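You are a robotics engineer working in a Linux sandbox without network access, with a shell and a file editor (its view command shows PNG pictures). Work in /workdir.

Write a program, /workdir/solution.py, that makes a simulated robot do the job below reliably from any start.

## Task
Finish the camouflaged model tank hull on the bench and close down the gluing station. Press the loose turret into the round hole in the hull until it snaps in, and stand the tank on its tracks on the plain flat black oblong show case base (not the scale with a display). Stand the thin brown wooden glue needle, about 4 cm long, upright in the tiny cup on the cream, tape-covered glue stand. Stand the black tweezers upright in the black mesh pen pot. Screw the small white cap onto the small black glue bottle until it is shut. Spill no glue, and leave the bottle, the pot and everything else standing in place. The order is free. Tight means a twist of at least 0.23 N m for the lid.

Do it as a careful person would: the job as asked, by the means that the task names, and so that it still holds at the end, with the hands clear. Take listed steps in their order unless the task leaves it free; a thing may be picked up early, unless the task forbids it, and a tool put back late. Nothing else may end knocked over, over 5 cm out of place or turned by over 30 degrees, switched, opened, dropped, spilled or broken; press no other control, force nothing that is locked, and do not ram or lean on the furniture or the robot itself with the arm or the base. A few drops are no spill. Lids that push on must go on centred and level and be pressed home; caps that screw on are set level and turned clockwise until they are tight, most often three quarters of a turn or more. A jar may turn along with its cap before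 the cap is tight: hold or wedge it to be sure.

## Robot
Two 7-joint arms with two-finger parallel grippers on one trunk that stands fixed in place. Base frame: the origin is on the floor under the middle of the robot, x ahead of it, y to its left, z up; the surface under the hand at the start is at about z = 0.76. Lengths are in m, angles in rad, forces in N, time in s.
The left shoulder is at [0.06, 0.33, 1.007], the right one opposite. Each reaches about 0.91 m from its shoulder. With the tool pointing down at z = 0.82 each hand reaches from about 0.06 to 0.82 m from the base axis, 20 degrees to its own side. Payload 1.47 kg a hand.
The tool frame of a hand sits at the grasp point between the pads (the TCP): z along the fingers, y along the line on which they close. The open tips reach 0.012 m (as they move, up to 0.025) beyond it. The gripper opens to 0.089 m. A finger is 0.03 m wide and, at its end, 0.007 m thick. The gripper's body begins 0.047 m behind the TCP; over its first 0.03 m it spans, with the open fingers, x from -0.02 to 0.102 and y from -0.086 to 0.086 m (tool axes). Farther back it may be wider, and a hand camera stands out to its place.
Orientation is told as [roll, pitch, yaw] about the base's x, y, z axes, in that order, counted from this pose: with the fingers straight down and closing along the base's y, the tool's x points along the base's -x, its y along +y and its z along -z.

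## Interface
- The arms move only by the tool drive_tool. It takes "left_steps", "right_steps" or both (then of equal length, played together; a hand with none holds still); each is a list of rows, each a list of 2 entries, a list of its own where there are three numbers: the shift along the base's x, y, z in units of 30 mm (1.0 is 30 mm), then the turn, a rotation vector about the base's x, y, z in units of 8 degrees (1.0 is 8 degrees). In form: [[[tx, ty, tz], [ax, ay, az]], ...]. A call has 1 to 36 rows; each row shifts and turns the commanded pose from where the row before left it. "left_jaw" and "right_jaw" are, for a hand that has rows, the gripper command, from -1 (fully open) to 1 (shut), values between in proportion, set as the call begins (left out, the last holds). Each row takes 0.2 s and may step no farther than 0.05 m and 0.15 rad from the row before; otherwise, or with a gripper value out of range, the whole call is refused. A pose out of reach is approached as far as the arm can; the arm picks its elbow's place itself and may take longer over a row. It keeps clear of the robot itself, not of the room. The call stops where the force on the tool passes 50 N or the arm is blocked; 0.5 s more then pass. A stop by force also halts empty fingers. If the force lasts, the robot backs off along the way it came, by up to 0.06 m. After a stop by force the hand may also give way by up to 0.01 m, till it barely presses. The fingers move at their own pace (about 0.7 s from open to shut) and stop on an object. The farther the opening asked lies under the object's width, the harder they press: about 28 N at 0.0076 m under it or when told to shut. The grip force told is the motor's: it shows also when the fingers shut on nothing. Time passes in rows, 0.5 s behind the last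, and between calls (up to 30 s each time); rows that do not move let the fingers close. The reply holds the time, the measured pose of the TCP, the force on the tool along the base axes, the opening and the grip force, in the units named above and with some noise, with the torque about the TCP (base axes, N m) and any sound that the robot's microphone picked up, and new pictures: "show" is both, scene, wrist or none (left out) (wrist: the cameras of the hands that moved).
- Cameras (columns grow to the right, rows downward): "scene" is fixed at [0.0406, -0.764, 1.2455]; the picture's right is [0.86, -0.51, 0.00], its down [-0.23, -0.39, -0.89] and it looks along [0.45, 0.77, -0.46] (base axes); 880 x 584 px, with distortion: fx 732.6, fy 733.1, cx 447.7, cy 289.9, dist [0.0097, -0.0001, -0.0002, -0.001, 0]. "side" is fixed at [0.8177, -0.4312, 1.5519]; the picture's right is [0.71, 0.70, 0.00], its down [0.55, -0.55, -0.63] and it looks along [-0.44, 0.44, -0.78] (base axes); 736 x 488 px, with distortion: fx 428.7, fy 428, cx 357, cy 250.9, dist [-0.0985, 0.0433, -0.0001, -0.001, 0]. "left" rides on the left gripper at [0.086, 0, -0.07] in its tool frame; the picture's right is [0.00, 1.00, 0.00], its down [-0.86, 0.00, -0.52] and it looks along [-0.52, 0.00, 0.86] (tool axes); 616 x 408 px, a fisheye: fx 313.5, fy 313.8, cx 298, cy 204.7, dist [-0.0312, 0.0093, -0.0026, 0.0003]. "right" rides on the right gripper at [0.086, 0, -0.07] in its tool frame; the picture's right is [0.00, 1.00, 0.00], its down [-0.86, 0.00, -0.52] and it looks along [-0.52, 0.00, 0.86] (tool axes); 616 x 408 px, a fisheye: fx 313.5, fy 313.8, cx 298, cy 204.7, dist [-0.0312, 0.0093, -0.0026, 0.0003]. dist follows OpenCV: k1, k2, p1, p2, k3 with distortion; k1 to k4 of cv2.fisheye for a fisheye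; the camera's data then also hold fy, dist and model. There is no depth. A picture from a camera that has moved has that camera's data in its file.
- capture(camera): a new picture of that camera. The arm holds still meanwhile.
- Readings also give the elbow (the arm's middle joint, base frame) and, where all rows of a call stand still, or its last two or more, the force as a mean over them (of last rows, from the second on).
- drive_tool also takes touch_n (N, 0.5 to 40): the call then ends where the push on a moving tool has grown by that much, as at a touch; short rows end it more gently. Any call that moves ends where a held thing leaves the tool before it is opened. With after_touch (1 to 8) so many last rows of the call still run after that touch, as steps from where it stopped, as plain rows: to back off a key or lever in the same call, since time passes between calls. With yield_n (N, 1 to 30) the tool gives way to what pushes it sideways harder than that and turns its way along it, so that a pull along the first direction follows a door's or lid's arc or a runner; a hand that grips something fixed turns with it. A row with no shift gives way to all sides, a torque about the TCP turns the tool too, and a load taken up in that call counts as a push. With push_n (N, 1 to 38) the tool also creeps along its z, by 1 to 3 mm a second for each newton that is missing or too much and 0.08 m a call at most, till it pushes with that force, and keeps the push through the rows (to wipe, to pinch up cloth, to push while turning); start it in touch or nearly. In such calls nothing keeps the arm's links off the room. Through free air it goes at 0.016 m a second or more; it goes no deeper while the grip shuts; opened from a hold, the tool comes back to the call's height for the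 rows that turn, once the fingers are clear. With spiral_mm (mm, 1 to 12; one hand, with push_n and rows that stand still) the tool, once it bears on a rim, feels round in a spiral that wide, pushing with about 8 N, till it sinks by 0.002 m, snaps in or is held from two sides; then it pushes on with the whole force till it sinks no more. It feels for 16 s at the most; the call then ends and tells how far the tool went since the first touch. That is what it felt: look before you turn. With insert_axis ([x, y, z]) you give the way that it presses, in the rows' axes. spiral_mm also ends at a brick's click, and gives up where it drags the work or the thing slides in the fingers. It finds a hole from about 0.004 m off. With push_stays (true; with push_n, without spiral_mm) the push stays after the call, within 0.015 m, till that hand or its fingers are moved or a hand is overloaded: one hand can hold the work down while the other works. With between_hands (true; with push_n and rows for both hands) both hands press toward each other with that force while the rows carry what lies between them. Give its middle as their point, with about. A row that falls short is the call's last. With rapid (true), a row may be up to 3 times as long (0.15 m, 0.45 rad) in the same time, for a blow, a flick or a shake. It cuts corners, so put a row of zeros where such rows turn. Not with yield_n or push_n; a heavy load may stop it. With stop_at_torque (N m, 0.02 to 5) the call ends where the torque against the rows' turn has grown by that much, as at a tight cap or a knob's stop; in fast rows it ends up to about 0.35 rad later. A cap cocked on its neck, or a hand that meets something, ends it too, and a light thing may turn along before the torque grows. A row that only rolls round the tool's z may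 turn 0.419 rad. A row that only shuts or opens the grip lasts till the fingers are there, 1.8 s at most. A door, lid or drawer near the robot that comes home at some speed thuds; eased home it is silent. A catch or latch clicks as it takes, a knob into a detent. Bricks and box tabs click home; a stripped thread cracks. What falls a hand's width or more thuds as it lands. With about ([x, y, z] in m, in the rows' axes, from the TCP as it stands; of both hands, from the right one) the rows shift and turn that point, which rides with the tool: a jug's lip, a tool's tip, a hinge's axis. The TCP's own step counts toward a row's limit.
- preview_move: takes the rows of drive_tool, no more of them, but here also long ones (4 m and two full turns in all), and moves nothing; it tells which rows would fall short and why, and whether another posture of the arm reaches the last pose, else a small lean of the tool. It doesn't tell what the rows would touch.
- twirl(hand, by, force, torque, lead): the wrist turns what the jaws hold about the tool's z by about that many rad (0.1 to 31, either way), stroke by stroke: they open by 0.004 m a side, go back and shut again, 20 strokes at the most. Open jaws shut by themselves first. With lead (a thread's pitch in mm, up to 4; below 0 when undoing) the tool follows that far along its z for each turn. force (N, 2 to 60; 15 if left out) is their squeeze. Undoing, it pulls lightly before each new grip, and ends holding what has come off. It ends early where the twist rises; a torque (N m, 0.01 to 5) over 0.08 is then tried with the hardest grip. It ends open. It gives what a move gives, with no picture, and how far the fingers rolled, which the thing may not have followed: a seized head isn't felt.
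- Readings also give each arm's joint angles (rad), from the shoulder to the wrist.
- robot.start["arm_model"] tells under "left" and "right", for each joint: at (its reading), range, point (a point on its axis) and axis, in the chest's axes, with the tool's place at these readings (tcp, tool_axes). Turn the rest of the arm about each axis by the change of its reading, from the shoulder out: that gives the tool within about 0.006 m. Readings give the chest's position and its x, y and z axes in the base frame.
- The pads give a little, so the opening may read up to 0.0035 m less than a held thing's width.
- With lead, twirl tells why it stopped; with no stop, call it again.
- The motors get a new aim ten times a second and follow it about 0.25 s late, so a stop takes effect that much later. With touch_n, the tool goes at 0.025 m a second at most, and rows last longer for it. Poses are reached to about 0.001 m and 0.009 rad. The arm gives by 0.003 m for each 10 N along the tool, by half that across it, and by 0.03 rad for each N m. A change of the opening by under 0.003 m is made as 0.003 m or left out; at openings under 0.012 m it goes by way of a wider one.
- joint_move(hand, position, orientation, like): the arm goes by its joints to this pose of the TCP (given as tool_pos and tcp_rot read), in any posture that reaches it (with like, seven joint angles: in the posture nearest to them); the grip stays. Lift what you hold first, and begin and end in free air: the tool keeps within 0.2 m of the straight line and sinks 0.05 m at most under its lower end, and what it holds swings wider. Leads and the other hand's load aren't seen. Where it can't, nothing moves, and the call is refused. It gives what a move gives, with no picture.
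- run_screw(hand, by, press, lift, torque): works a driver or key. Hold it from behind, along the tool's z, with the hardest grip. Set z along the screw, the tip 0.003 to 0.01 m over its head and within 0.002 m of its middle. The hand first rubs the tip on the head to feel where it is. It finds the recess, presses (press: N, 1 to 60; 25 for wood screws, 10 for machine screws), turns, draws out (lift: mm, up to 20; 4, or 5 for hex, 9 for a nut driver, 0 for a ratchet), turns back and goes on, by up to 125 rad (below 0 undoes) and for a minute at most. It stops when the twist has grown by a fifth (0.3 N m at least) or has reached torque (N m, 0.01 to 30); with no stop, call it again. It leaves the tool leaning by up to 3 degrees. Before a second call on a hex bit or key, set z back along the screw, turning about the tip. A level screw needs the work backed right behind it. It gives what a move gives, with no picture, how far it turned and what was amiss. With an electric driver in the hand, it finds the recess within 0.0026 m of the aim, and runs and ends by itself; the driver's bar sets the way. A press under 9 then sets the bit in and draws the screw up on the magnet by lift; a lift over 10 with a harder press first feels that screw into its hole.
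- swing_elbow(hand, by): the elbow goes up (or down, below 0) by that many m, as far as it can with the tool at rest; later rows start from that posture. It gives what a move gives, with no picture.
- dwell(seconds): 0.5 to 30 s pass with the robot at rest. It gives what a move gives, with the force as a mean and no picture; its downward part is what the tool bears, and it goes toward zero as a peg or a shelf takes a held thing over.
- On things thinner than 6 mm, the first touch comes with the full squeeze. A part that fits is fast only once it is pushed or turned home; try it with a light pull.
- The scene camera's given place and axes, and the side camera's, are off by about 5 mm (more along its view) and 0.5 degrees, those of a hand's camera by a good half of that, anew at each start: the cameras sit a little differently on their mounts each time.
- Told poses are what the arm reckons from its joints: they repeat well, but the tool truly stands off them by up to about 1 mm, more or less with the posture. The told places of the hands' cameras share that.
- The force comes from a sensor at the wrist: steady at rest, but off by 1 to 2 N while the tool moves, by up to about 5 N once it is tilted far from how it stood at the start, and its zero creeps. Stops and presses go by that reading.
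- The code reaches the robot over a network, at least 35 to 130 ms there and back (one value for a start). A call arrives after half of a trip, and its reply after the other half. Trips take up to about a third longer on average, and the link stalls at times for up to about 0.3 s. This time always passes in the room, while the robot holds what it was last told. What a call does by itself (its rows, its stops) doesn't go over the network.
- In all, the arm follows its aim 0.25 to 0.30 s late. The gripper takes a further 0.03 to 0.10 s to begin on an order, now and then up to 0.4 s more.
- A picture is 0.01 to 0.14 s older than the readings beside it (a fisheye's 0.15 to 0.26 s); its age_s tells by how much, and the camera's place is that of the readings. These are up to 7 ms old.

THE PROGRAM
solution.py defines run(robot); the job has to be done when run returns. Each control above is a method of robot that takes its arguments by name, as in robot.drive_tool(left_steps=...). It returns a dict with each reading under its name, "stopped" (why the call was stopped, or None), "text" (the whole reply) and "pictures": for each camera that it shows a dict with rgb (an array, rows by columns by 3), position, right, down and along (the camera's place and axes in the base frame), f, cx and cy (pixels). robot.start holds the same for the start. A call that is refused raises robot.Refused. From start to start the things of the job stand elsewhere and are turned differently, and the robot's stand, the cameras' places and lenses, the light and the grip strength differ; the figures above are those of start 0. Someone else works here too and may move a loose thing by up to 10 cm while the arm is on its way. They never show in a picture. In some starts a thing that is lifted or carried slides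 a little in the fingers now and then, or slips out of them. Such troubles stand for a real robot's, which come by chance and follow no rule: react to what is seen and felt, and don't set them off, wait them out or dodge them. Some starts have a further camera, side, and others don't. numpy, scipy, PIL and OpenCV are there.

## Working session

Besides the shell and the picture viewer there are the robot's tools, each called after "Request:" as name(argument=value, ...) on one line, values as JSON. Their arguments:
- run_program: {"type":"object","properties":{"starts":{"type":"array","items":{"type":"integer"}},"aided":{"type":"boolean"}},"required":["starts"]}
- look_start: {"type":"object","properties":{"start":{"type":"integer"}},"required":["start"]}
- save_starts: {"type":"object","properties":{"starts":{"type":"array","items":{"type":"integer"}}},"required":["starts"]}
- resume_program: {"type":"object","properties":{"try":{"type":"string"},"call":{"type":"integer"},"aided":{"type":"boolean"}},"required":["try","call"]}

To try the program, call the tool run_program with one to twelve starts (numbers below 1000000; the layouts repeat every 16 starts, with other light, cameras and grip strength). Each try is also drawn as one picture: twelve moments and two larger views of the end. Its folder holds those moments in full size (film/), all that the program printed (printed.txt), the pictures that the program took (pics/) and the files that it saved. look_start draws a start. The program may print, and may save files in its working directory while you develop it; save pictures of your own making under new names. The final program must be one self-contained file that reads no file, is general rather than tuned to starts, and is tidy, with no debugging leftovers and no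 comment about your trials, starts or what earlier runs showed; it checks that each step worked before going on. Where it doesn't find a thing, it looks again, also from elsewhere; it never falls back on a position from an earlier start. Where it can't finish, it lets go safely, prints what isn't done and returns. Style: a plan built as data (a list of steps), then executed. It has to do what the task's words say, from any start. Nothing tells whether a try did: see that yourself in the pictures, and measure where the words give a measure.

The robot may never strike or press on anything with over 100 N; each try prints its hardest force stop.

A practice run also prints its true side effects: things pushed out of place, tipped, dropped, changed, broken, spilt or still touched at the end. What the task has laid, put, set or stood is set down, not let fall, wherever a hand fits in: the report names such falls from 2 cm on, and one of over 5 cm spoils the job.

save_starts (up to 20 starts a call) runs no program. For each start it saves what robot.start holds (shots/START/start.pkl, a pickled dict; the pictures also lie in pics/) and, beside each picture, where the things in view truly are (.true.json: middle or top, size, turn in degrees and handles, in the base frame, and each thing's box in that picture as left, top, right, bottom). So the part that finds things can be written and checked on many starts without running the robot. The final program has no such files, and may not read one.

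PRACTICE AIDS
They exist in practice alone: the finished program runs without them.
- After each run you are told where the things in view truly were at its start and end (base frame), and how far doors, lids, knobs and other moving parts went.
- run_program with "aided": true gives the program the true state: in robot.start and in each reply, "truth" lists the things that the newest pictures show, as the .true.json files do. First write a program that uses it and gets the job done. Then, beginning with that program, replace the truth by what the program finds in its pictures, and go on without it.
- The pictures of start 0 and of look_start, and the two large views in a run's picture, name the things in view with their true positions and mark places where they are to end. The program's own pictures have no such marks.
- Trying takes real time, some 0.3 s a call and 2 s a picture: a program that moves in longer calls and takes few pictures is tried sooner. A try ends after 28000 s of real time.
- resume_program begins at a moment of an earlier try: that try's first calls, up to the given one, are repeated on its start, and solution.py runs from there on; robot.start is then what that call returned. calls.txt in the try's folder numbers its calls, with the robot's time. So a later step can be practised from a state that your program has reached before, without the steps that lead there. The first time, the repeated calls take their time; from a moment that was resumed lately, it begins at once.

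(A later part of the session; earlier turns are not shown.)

View /workdir/view/show.png

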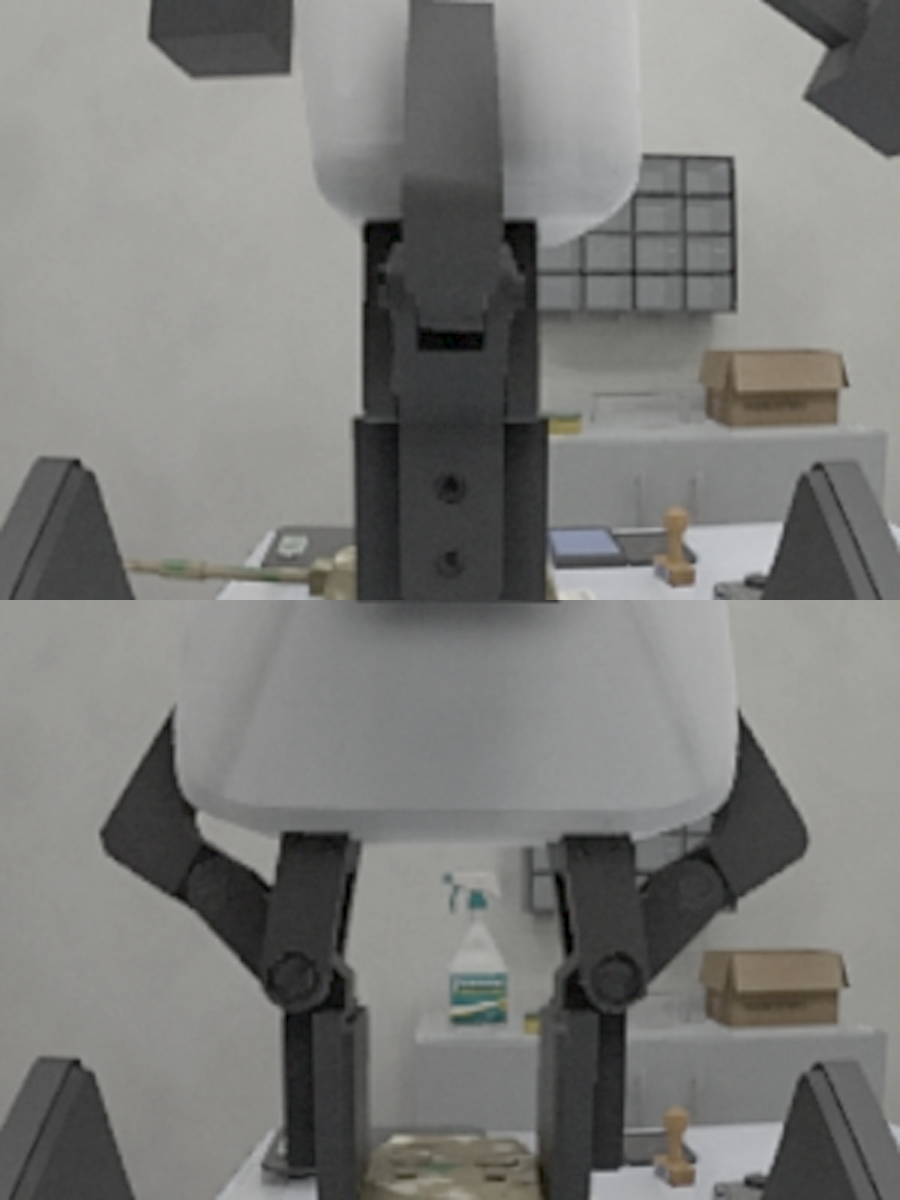

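```bash
cd /workdir; wc -l src/*; cat src/f_job.py
```

```text
  121 src/a_head.py
  174 src/b_arm.py
  345 src/c_hand.py
  392 src/d2_eyes.py
   61 src/d_things.py
  177 src/e_bench.py
  517 src/f_job.py
 1787 total

# ------------------------------------------------------------------------- taking and carrying

CAP_WIDTH, TURRET_WIDTH = 0.0172, 0.0335
PEG_PLAY, PEG_LENGTH = 0.0012, 0.0048       # of the turret in its hole
TIGHT = 0.29                                # N m; the cap needs 0.23
TIP = 0.0252                                # from the TCP to the ends of the nearly shut fingers


@dataclass
class Grip:
    """How a thing is taken.  The lowest corner of the fingertips goes to the point (along, up) of the thing."""
    along: float
    up: float
    slants: list                            # (heading from the thing's direction, tilt, cost)
    gap: float
    width: float                            # the opening when it is held
    bite: float = None                      # if the fingers feel for the bench: how far they press on after that
    pitch: float = 0.0                      # by how much the thing is tipped toward the heading before it is put down
    slack: float = 0.0                      # by how much along may be changed, either way
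    groping: float = math.inf


def spare(along, width, bite, headings=(0, math.pi), up=0.0, slack=0.0):
    """A grip that feels its way down, whatever lies under the thing or beside it."""
    slants = [(heading, tilt * DEG, 4) for heading in headings for tilt in (25, -25, 38, -38)]
    return Grip(along, up, slants, width + 0.008, width, bite, slack=slack, groping=5)


def tipping(along, width, headings, pitch=90 * DEG):
    """A grip from the side, by which the thing can be tipped over."""
    return Grip(along, 0.002, [(heading, 66 * DEG, 0) for heading in headings], width + 0.012, width, pitch=pitch)


UPRIGHT = [(0, 0, 0), (math.pi, 0, 0)]
BY_THE_TAIL = [(0, tilt * DEG, 0) for tilt in (50, 38, 25, 12, 0)] + [(math.pi, -tilt * DEG, 0) for tilt in (25, 12, 0)]
FROM_BEHIND = [(0, 63 * DEG, 0), (0, 57 * DEG, 2.5), (0, 49 * DEG, 5)]

# For each form, the grip by which the thing is taken for its job.
GRIPS = {
    "cap": [Grip(0, 0.004, [(heading, 0, 0) for heading in circle(12)], 0.033, CAP_WIDTH)],
    "turret": [Grip(0, 0.0075, UPRIGHT, 0.042, TURRET_WIDTH)],
    "tank": [Grip(0, DECK + 0.002, UPRIGHT, 0.046, TURRET_WIDTH)],
    "tweezers": [Grip(-0.056, 0, BY_THE_TAIL, 0.02, 0.0028, -0.0005)],
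    "flat tweezers": [Grip(-0.056, 0, BY_THE_TAIL, 0.02, 0.0082, 0.001)],
    "needle": [Grip(0.0008, 0, FROM_BEHIND, 0.0125, 0.0035, 0.003, slack=0.0033)],
}

# And those by which it is laid out afresh if that won't do.
TURRET_SPARES = [spare(-0.004, TURRET_WIDTH, -0.004, up=-0.004), spare(0.055, 0.003, -0.002, up=-0.004)]
SPARE_GRIPS = {
    "cap": [spare(0, CAP_WIDTH, -0.003, circle(12))],
    "lying cap": [tipping(-0.005, CAP_WIDTH, [0]), spare(0, CAP_WIDTH, -0.002)],
    "upturned cap": [tipping(0, CAP_WIDTH, circle(12)), spare(0, CAP_WIDTH, -0.003, circle(12))],
    "turret": TURRET_SPARES,
    "turret on the hull": TURRET_SPARES,
    "upturned turret": [tipping(-0.002, TURRET_WIDTH, [math.pi], 108 * DEG), *TURRET_SPARES],
    "tank": [spare(0, TURRET_WIDTH, None, up=DECK + 0.002)],
    "tweezers": [spare(along, 0.0028, -0.0005) for along in (-0.035, -0.01, 0.015)],
    "flat tweezers": [spare(along, 0.0082, 0.001) for along in (-0.035, -0.015, 0.005)],
    "needle": [spare(0, 0.0035, 0.002, slack=0.0033)],
}


class Hold:
    """A thing in a hand, which took it by the grip at the pose."""

    def __init__(self, name, thing, grip, pose):
        across = tool_axes(pose)[:, 1]
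        self.thing = replace(thing, place=thing.place + across * (across @ (pose[:3] - thing.point(grip.along))))
        self.name, self.grip, self.pose = name, grip, pose
        self.balls = np.c_[self.in_tool(self.thing.spread(BALLS[name][:, :3])), BALLS[name][:, 3]]

    def in_tool(self, points):
        return (points - self.pose[:3]) @ tool_axes(self.pose)

    def standing(self, point, angle):
        """The pose in which the thing's foot is at the point, turned to the angle."""
        return Thing(point, angle).like(self.thing, self.pose)

    def on_end(self, along, up, point, heading, lean=0.0):
        """The pose in which the thing stands on its point (along, up), its top leaning back from the heading."""
        side = np.sign(math.cos(self.pose[3] - self.thing.angle))
        tilt = self.pose[4] - side * math.pi / 2 + lean
        return pose_for(point, heading, tilt, self.in_tool(self.thing.point(along, up)))

    def laid(self, point, angle):
        """The pose in which the thing, turned to the angle and tipped by the grip's pitch, comes down at the point."""
        heading = self.standing(point, angle)[3]
        pose = pose_for(point, heading, self.pose[4] - self.grip.pitch, self.in_tool(self.thing.place))
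        balls = carried(self.balls, pose[:3], tool_axes(pose))
        return moved(pose, UP * (point[2] - min(balls[:, 2] - balls[:, 3])))

    def left_at(self, pose):
        """The thing as it will lie on the bench if it is let go at the pose."""
        foot = pose[:3] + tool_axes(pose) @ self.in_tool(self.thing.place)
        angle = pose[3] if self.grip.pitch else pose[3] + self.thing.angle - self.pose[3]
        return Thing(level(foot, BENCH), angle, self.thing.form)


def pinching(point, heading, tilt):
    """The pose that brings the lowest corner of the fingertips to the point."""
    return pose_for(point, heading, tilt, (-0.0148 * np.sign(tilt), 0, TIP))


def grip_ways(grips, thing, hands):
    ways = []
    for grip in grips.get(thing.form, []):
        for turned, tilt, cost in grip.slants:
            pose = pinching(thing.point(grip.along, grip.up), thing.angle + turned, tilt)
            poses = [overhead(thing.place, pose[3]), moved(pose, UP * 0.035), pose]
            ways += [Way(hand, poses, grip.gap, cost, grip, grip.groping) for hand in hands]
    return ways


def clear_of_chips(view, thing, way):
    """The way, shifted within its grip's slack to where the view shows the fewest specks under the fingertips."""
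    shifts = np.linspace(-1, 1, 15) * way.grip.slack
    spots = thing.spot + (way.grip.along + shifts) * np.exp(1j * thing.angle)
    under = strip(*np.mgrid[-2.5:3:0.5, 3.5:14:0.5].reshape(2, -1), 0.5)
    specks = np.nansum(np.maximum(view.sample(STREAK, under, spots, np.array([thing.angle]), BENCH) - 0.04, 0), 1)
    shift = shifts[(specks + 20 * abs(shifts)).argmin()] * compass(thing.angle)
    return replace(way, poses=[moved(pose, shift) for pose in way.poses])


def take(bench, name, way):
    """From the way's first pose, go down to the thing, which may lie on top of something, and shut the fingers."""
    hand, grip, (_, above, pose) = way.hand, way.grip, way.poses
    bench.forms[name] = FORMS.get(name, [name])
    hand.set_gap(way.gap)
    hand.go(above)
    hand.touch(pose if grip.bite is None else moved(pose, -UP * 0.004), 2.5)
    higher = max(hand.place[2] - pose[2] - 0.0015, 0)
    if higher > 0.027:
        raise Setback(f"the hand met something on its way down to the {name}")
    if grip.bite:
        hand.line(moved(hand.pose, -UP * grip.bite))
    hand.set_gap(0)
    if not 0.5 < hand.gap / grip.width < 1.5:
        raise Setback(f"the fingers shut to {hand.gap:.4f} m, which is not the {name}")
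    thing = bench.things.pop(name)
    hand.hold = Hold(name, replace(thing, place=thing.point(0, higher)), grip, hand.pose)


def fetch(bench, name, grips, placings, target=None):
    """Take the thing by a grip that suits one of the placings, and return the hand.

    That hand first looks at their target with the heading of the placing, so that its camera's errors cancel.
    """
    def sequel(route):
        hand, pose, grip = route.way.hand, route.way.poses[-1], route.way.grip
        hold, room = Hold(name, bench.things[name], grip, pose), bench.room(name)
        ways = feasible(bench.room(name, target), cleared(room, placings(hand, hold), grip.width, hold.balls))
        routes = hand.direct_routes(room, ways, pose, route.trail[-1], grip.width, hold.balls)
        return min(routes or hand.joint_routes(room, ways), key=lambda other: other.cost, default=None)

    def sequel_cost(route):
        best = sequel(route)
        return best.cost + 15 * best.by_joints if best else math.inf

    hands = bench.hands
    if target:
        routes = bench.plan(grip_ways(grips, bench.things[name], hands), name, then=sequel_cost)
        hands = [bench.inspect(target, sequel(routes[0]).way)]
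    way = bench.approach(name, lambda thing: grip_ways(grips, thing, hands), then=sequel_cost)
    take(bench, name, clear_of_chips(bench.close_view, bench.things[name], way))
    return way.hand


def handy_places(bench, name):
    """Bare places near the thing at which it would be easy to take, with what speaks against each."""
    thing, room, bare = bench.things[name], bench.room(name), bareness(bench.views)
    grips = {thing.form: (GRIPS.get(thing.form) or SPARE_GRIPS[thing.form])[:1]}
    points = np.mgrid[0.2:0.7:0.01, -0.5:0.5:0.01, :1].reshape(3, -1).T + UP * BENCH
    free = np.minimum(bare(points), room.clearance(np.pad(points, ((0, 0), (0, 1)))[:, None]))
    costs = 10 * norm(points - thing.place) + penalty(free, 0.025, 0.06)
    places = []
    for _ in range(6):
        point, cost = points[costs.argmin()], costs.min()
        costs[norm(points - point) < 0.06] = np.inf
        for there in (Thing(point, thing.angle + turned, thing.form) for turned in circle(8)):
            cramped = penalty(min(bare(there.spread(BALLS[name][:, :3])) - BALLS[name][:, 3]), 0.002, 0.02)
            routes = [route for hand in bench.hands if np.isfinite(cost + cramped)
                      for route in hand.joint_routes(room, feasible(room, grip_ways(grips, there, [hand])))]
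            if routes:
                places.append((cost + cramped + min(route.cost for route in routes), there))
    return sorted(places, key=lambda place: place[0])[:16]


def lay_out(bench, name):
    """Move a thing that is hard to take as it lies to a handy place, tipping it over if it has to be."""
    def placings(hand, hold):
        poses = [(hold.laid(there.place, there.angle), cost) for cost, there in places]
        return [Way(hand, [moved(pose, UP * 0.03), pose], hold.grip.gap, cost) for pose, cost in poses]

    places = handy_places(bench, name)
    hand = fetch(bench, name, SPARE_GRIPS, placings)
    way = bench.reach(placings(hand, hand.hold))
    if not hand.touch(moved(way.poses[1], -UP * 0.015), 2):
        raise Setback(f"there was nothing under the {name}")
    bench.things[name] = hand.hold.left_at(hand.pose)
    release(hand, way.gap)


def carry(bench, name, target, placings):
    """Take the thing to the first pose of one of the placings at the target, and return that way."""
    def at_target(hand, hold):
        return placings(hand, hold, bench.things[target])

    bench.where(target)
    for _ in range(3):
        bench.park(bench.inspect(name))
        thing, untaken = bench.things[name], bench.untaken.pop(name, None)
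        if thing.form in GRIPS and not (untaken and thing.close_to(untaken)):
            break
        lay_out(bench, name)
    try:
        hand = fetch(bench, name, GRIPS, at_target, target)
    except Setback:
        bench.untaken[name] = bench.things[name]
        raise
    return bench.reach(at_target(hand, hand.hold), target)


def release(hand, gap):
    hand.hold = None
    hand.set_gap(gap)
    hand.go(moved(hand.pose, UP * 0.05))
    hand.set_gap(WIDE_OPEN)


def peck(hand, pose, play, depth):
    """Feel for a hole whose rim the load would meet at the pose: first on the rim, then where it is likeliest to be.

    The pecks are light and the load is lifted between them, so that what has the hole isn't dragged.
    """
    def sinks(spot, rim):
        if not hand.touch(moved(pose, spot - UP * (depth + 0.008)), step=0.001):
            raise Setback(f"there was nothing under the {hand.hold.name}")
        return hand.place[2] < rim - 0.7 * depth

    spots = np.mgrid[-4:4.1:0.25, -4:4.1:0.25, :1].reshape(3, -1).T * play
    chance, near = np.exp(-norm(spots) / play), norm(spots[:, None] - spots) < play
    aside, heights = tool_axes(pose)[:, 1] * 5 * play, []
    hand.go(raised(moved(pose, aside), hand.place[2]))
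    if sinks(aside, pose[2]):
        return
    for _ in range(40):
        heights.append(hand.place[2])
        chance[norm((pose[:3] + spots - hand.place)[:, :2]) < play] *= 0.2
        rim, spot = np.median(heights), spots[(near @ chance).argmax()]
        above = moved(pose, spot + UP * (rim + 0.003 - pose[2]))
        hand.line(raised(hand.pose, above[2]), above)
        unloaded = hand.read("wrist_force")[2]
        hand.line(moved(above, -UP * 0.005), step=0.0025)
        if hand.read("wrist_force")[2] < unloaded + 1 and sinks(spot, rim):
            return
    raise Setback(f"the {hand.hold.name} would not go in")


# ------------------------------------------------------------------------------------- the steps

def set_cap(bench):
    """Set the cap on the bottle's neck and turn it onto the thread."""
    stroke = 195 * DEG

    def placings(hand, hold, bottle):
        poses = [hold.standing(bottle.point(0, BOTTLE_TOP), angle) for angle in circle(12)]
        return [Way(hand, [moved(pose, UP * 0.02), pose, pose - [0, 0, 0.01, stroke, 0]], hold.grip.width)
                for pose in poses]

    way = carry(bench, "cap", "bottle", placings)
    hand = way.hand
    peck(hand, way.poses[1], 0.001, 0.01)
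    hand.press([[0, 0, 0, 0, 0, -stroke / 24]] * 24, 18)
    release(hand, 0.033)
    return Thing(level(hand.place, BENCH))


def twist(hand, axis):
    """The clockwise moment on the hand about the upright line through the point."""
    return -hand.read("moment")[2] - np.cross(hand.place - axis, hand.read("wrist_force"))[2]


def wrench(hand, first, axis, stroke):
    """Turn the cap in strokes from the first pose; tells whether the hand on the bottle came to feel it tight."""
    for _ in range(12):
        hand.go(first)
        slack = twist(hand.other, axis)
        hand.set_gap(0)
        if abs(hand.gap - CAP_WIDTH) > 0.002:
            return False
        for _ in range(6):
            hand.drive([[0, 0, 0, 0, 0, -stroke / 24]] * 4, about=(axis - hand.place).tolist())
            if twist(hand.other, axis) - slack > TIGHT:
                return True
        hand.set_gap(0.028)
    return False


def tighten_cap(bench):
    """One hand holds the bottle low down while the other turns the cap, stroke by stroke, till it is tight."""
    name, stroke = "capped bottle", 0.7

    def nip(bottle, up, heading, tilt):
        return pinching(bottle.point(0, up) + compass(heading) * 0.004 * np.sign(tilt), heading, tilt)

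    def holdings(bottle):
        poses = [nip(bottle, 0.018, heading, tilt * DEG) for heading in circle(24) for tilt in (65, 58)]
        return [Way(hand, [overhead(bottle.place, pose[3], 0.22), moved(pose, UP * 0.07), pose], 0.04)
                for hand in bench.hands for pose in poses]

    def turnings(bottle, hands):
        ways = []
        for heading in circle(24):
            for tilt in np.array([-45, -35, -28, 42, 52, 62]) * DEG:
                first, last = (nip(bottle, 0.058, heading + side * stroke / 2, tilt) for side in (1, -1))
                back = moved(first, -tool_axes(first)[:, 2] * 0.05)
                ways += [Way(hand, [back, first, last], 0.028) for hand in hands]
        return ways

    def partner_cost(route):
        costs, balls = partners[route.way.hand.other]
        holder = route.way.hand.balls(route.trail[-1], 0.027)
        return (costs + crowding(balls, holder).max(-1)).min() if len(costs) else math.inf

    partners = {}
    for hand in bench.hands:
        routes = hand.joint_routes(bench.room(), feasible(bench.room(name), turnings(bench.where(name), [hand])))
        partners[hand] = (np.array([route.cost for route in routes]),
                          np.array([hand.balls(route.trail[::4], 0.028) for route in routes]))
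    way = bench.approach(name, holdings, then=partner_cost)
    holder, hand, bottle = way.hand, way.hand.other, bench.things[name]
    holder.set_gap(way.gap)
    holder.go(way.poses[1], moved(way.poses[2], UP * 0.025))
    if holder.touch(way.poses[2], 4) and holder.place[2] > way.poses[2][2] + 0.003:
        raise Setback("the hand met something on its way down to the bottle")
    holder.set_gap(0)
    if abs(holder.gap - 0.0265) > 0.003:
        raise Setback("the hand did not get hold of the bottle")
    hand.set_gap(0.028)
    back, first, _ = bench.reach(turnings(bottle, [hand]), name).poses
    tight = wrench(hand, first, bottle.point(0, 0.068), stroke)
    hand.set_gap(0.028)
    hand.go(first, back)
    bench.park(hand)
    if not tight:
        raise Setback("the cap did not get tight")
    release(holder, 0.04)
    return bottle


def set_turret(bench):
    """Set the turret's peg into the hole, with the gun forward if the arm can."""
    def placings(hand, hold, hull):
        poses = [hold.standing(hull.point(0, DECK), hull.angle + turned) for turned in (0, math.pi)]
        return [Way(hand, [moved(pose, UP * 0.016), moved(pose, UP * 0.005)], hold.grip.width, cost)
                for pose, cost in zip(poses, (0, 3))]

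    way = carry(bench, "turret", "hull", placings)
    peck(way.hand, moved(way.poses[1], -UP * 0.005), PEG_PLAY, PEG_LENGTH)
    release(way.hand, 0.046)
    return bench.things["hull"]


def press_turret(bench):
    """Press on the turret with the shut fingers, then lift it a little: if it has snapped in, the hull comes too."""
    way = bench.approach("tank", lambda tank: grip_ways(GRIPS, tank, bench.hands))
    hand, tank, (_, above, pose) = way.hand, bench.things["tank"], way.poses
    for _ in range(3):
        hand.go(above)
        hand.set_gap(0)
        if not hand.touch(pose):
            raise Setback("there was no turret under the fingers")
        hand.press(np.zeros((12, 6)), 34)
        hand.go(above)
        unloaded = hand.lift()
        take(bench, "tank", way)
        bench.things["tank"], seat = tank, hand.pose
        hand.go(moved(seat, UP * 0.01))
        if unloaded - hand.lift() > 0.65:
            hand.touch(moved(seat, -UP * 0.002))
            release(hand, 0.046)
            return tank
        peck(hand, moved(pose, UP * PEG_LENGTH), PEG_PLAY, PEG_LENGTH)
        release(hand, 0.046)
    raise Setback("the turret did not snap in")


def stand_tank(bench):
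    """Lift the tank by its turret and set it down in the middle of the show case base."""
    def placings(hand, hold, case):
        poses = [hold.standing(case.point(0, CASE_TOP), case.angle + turned) for turned in (0, math.pi)]
        return [Way(hand, [moved(pose, UP * 0.016), pose], hold.grip.width) for pose in poses]

    way = carry(bench, "tank", "case", placings)
    hand, pose = way.hand, way.poses[1]
    if not hand.touch(moved(pose, -UP * 0.008)):
        raise Setback("the tank did not come to stand on the base")
    release(hand, 0.046)
    return bench.things["case"]


def stand_tweezers(bench):
    """Lower the tweezers, tips first, to the floor of the pot, and let them lean on its rim."""
    def placings(hand, hold, pot):
        ways = []
        for heading in circle(12):
            for lean in (12 * DEG, -12 * DEG):
                toward = -compass(heading) * np.sign(lean)
                tips = pot.point(0, POT_TOP + 0.02), pot.point(0, POT_FLOOR) + 0.011 * toward
                ways.append(Way(hand, [hold.on_end(0.07, 0.0045, tip, heading, lean) for tip in tips], 0.02))
        return ways

    way = carry(bench, "tweezers", "pot", placings)
    hand, (above, pose) = way.hand, way.poses
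    hand.go(pose + (above - pose) * 0.9, step=0.01)
    if not hand.touch(moved(pose, -UP * 0.01), 2) or hand.place[2] > pose[2] + 0.012:
        raise Setback("the tweezers did not come to the floor of the pot")
    release(hand, 0.02)
    return bench.things["pot"]


def stand_needle(bench):
    """Lower the needle, pin first, till it is just off the cup's floor, leaning a little toward the near rim."""
    def placings(hand, hold, cup):
        ways = []
        for heading in circle(24):
            for lean in (9 * DEG, -9 * DEG):
                toward = -compass(heading) * np.sign(lean)
                tips = cup.point(0, CUP_DEPTH + 0.015), cup.point(0, CUP_DEPTH), cup.point(0, 0.002) + 0.001 * toward
                poses = [hold.on_end(0.0288, 0.001, tip, heading, lean) for tip in tips]
                ways.append(Way(hand, poses, 0.0135, 3 + 3 * toward[0]))
        return ways

    way = carry(bench, "needle", "cup", placings)
    way.hand.go(*way.poses[1:], step=0.008)
    release(way.hand, 0.0135)
    return bench.things["cup"]


@dataclass
class Step:
    """A step works on its target and returns where the result, which takes the target's place, has to show."""
    name: str
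    do: callable
    target: str
    result: str
    needs: str = None                       # the step that has to be done first


PLAN = [
    Step("set the cap on the bottle", set_cap, "bottle", "capped bottle"),
    Step("screw the cap tight", tighten_cap, "capped bottle", "capped bottle", needs="set the cap on the bottle"),
    Step("stand the tweezers in the pen pot", stand_tweezers, "pot", "filled pot"),
    Step("stand the needle in the glue cup", stand_needle, "cup", "filled cup"),
    Step("set the turret into the hull", set_turret, "hull", "tank"),
    Step("press the turret home", press_turret, "tank", "tank", needs="set the turret into the hull"),
    Step("stand the tank on the show case base", stand_tank, "case", "tank on its base", needs="press the turret home"),
]


def work(bench, step):
    """Do the step and check its result.

    A thing that slips on the way may still have come to where it belongs; only with the turret, that doesn't show.
    """
    try:
        expected = step.do(bench)
    except Slip as slip:
        if step.result == "tank":
            raise
        print(f"setback, {step.name}: {slip}")
        bench.stand_clear()
        expected = bench.things[step.target]
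    bench.confirm(step.target, step.result, expected)


def attempt(bench, step, done):
    """Try the step once, note in done how things stand, and take the hands away; tells whether to try again at once."""
    bench.tried.clear()
    again = False
    try:
        work(bench, step)
        done.add(step.name)
        print(f"done: {step.name}")
    except Missing as missing:
        print(f"setback, {step.name}: {missing}")
        for earlier in PLAN:
            if earlier.result in missing.args:
                done.discard(earlier.name)
                bench.things.pop(earlier.result, None)
    except Setback as setback:
        print(f"setback, {step.name}: {setback}")
        bench.mishaps += bench.tried
        again = True
    try:
        bench.stand_clear()
    except Setback as setback:
        print(f"setback on standing clear: {setback}")
    return again


def run(robot):
    bench, done = Bench(robot), set()
    try:
        bench.search("curing box", "bottle", "pot", "case", "hull", "cup", "turret", "cap", "tweezers", "needle")
    except Setback as setback:
        print(f"setback on looking round: {setback}")
    for step in PLAN * 3:
        if step.name not in done and (not step.needs or step.needs in done):
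            for _ in range(3):
                if not attempt(bench, step, done):
                    break
    for step in PLAN:
        if step.name not in done:
            print(f"not done: {step.name}")
```

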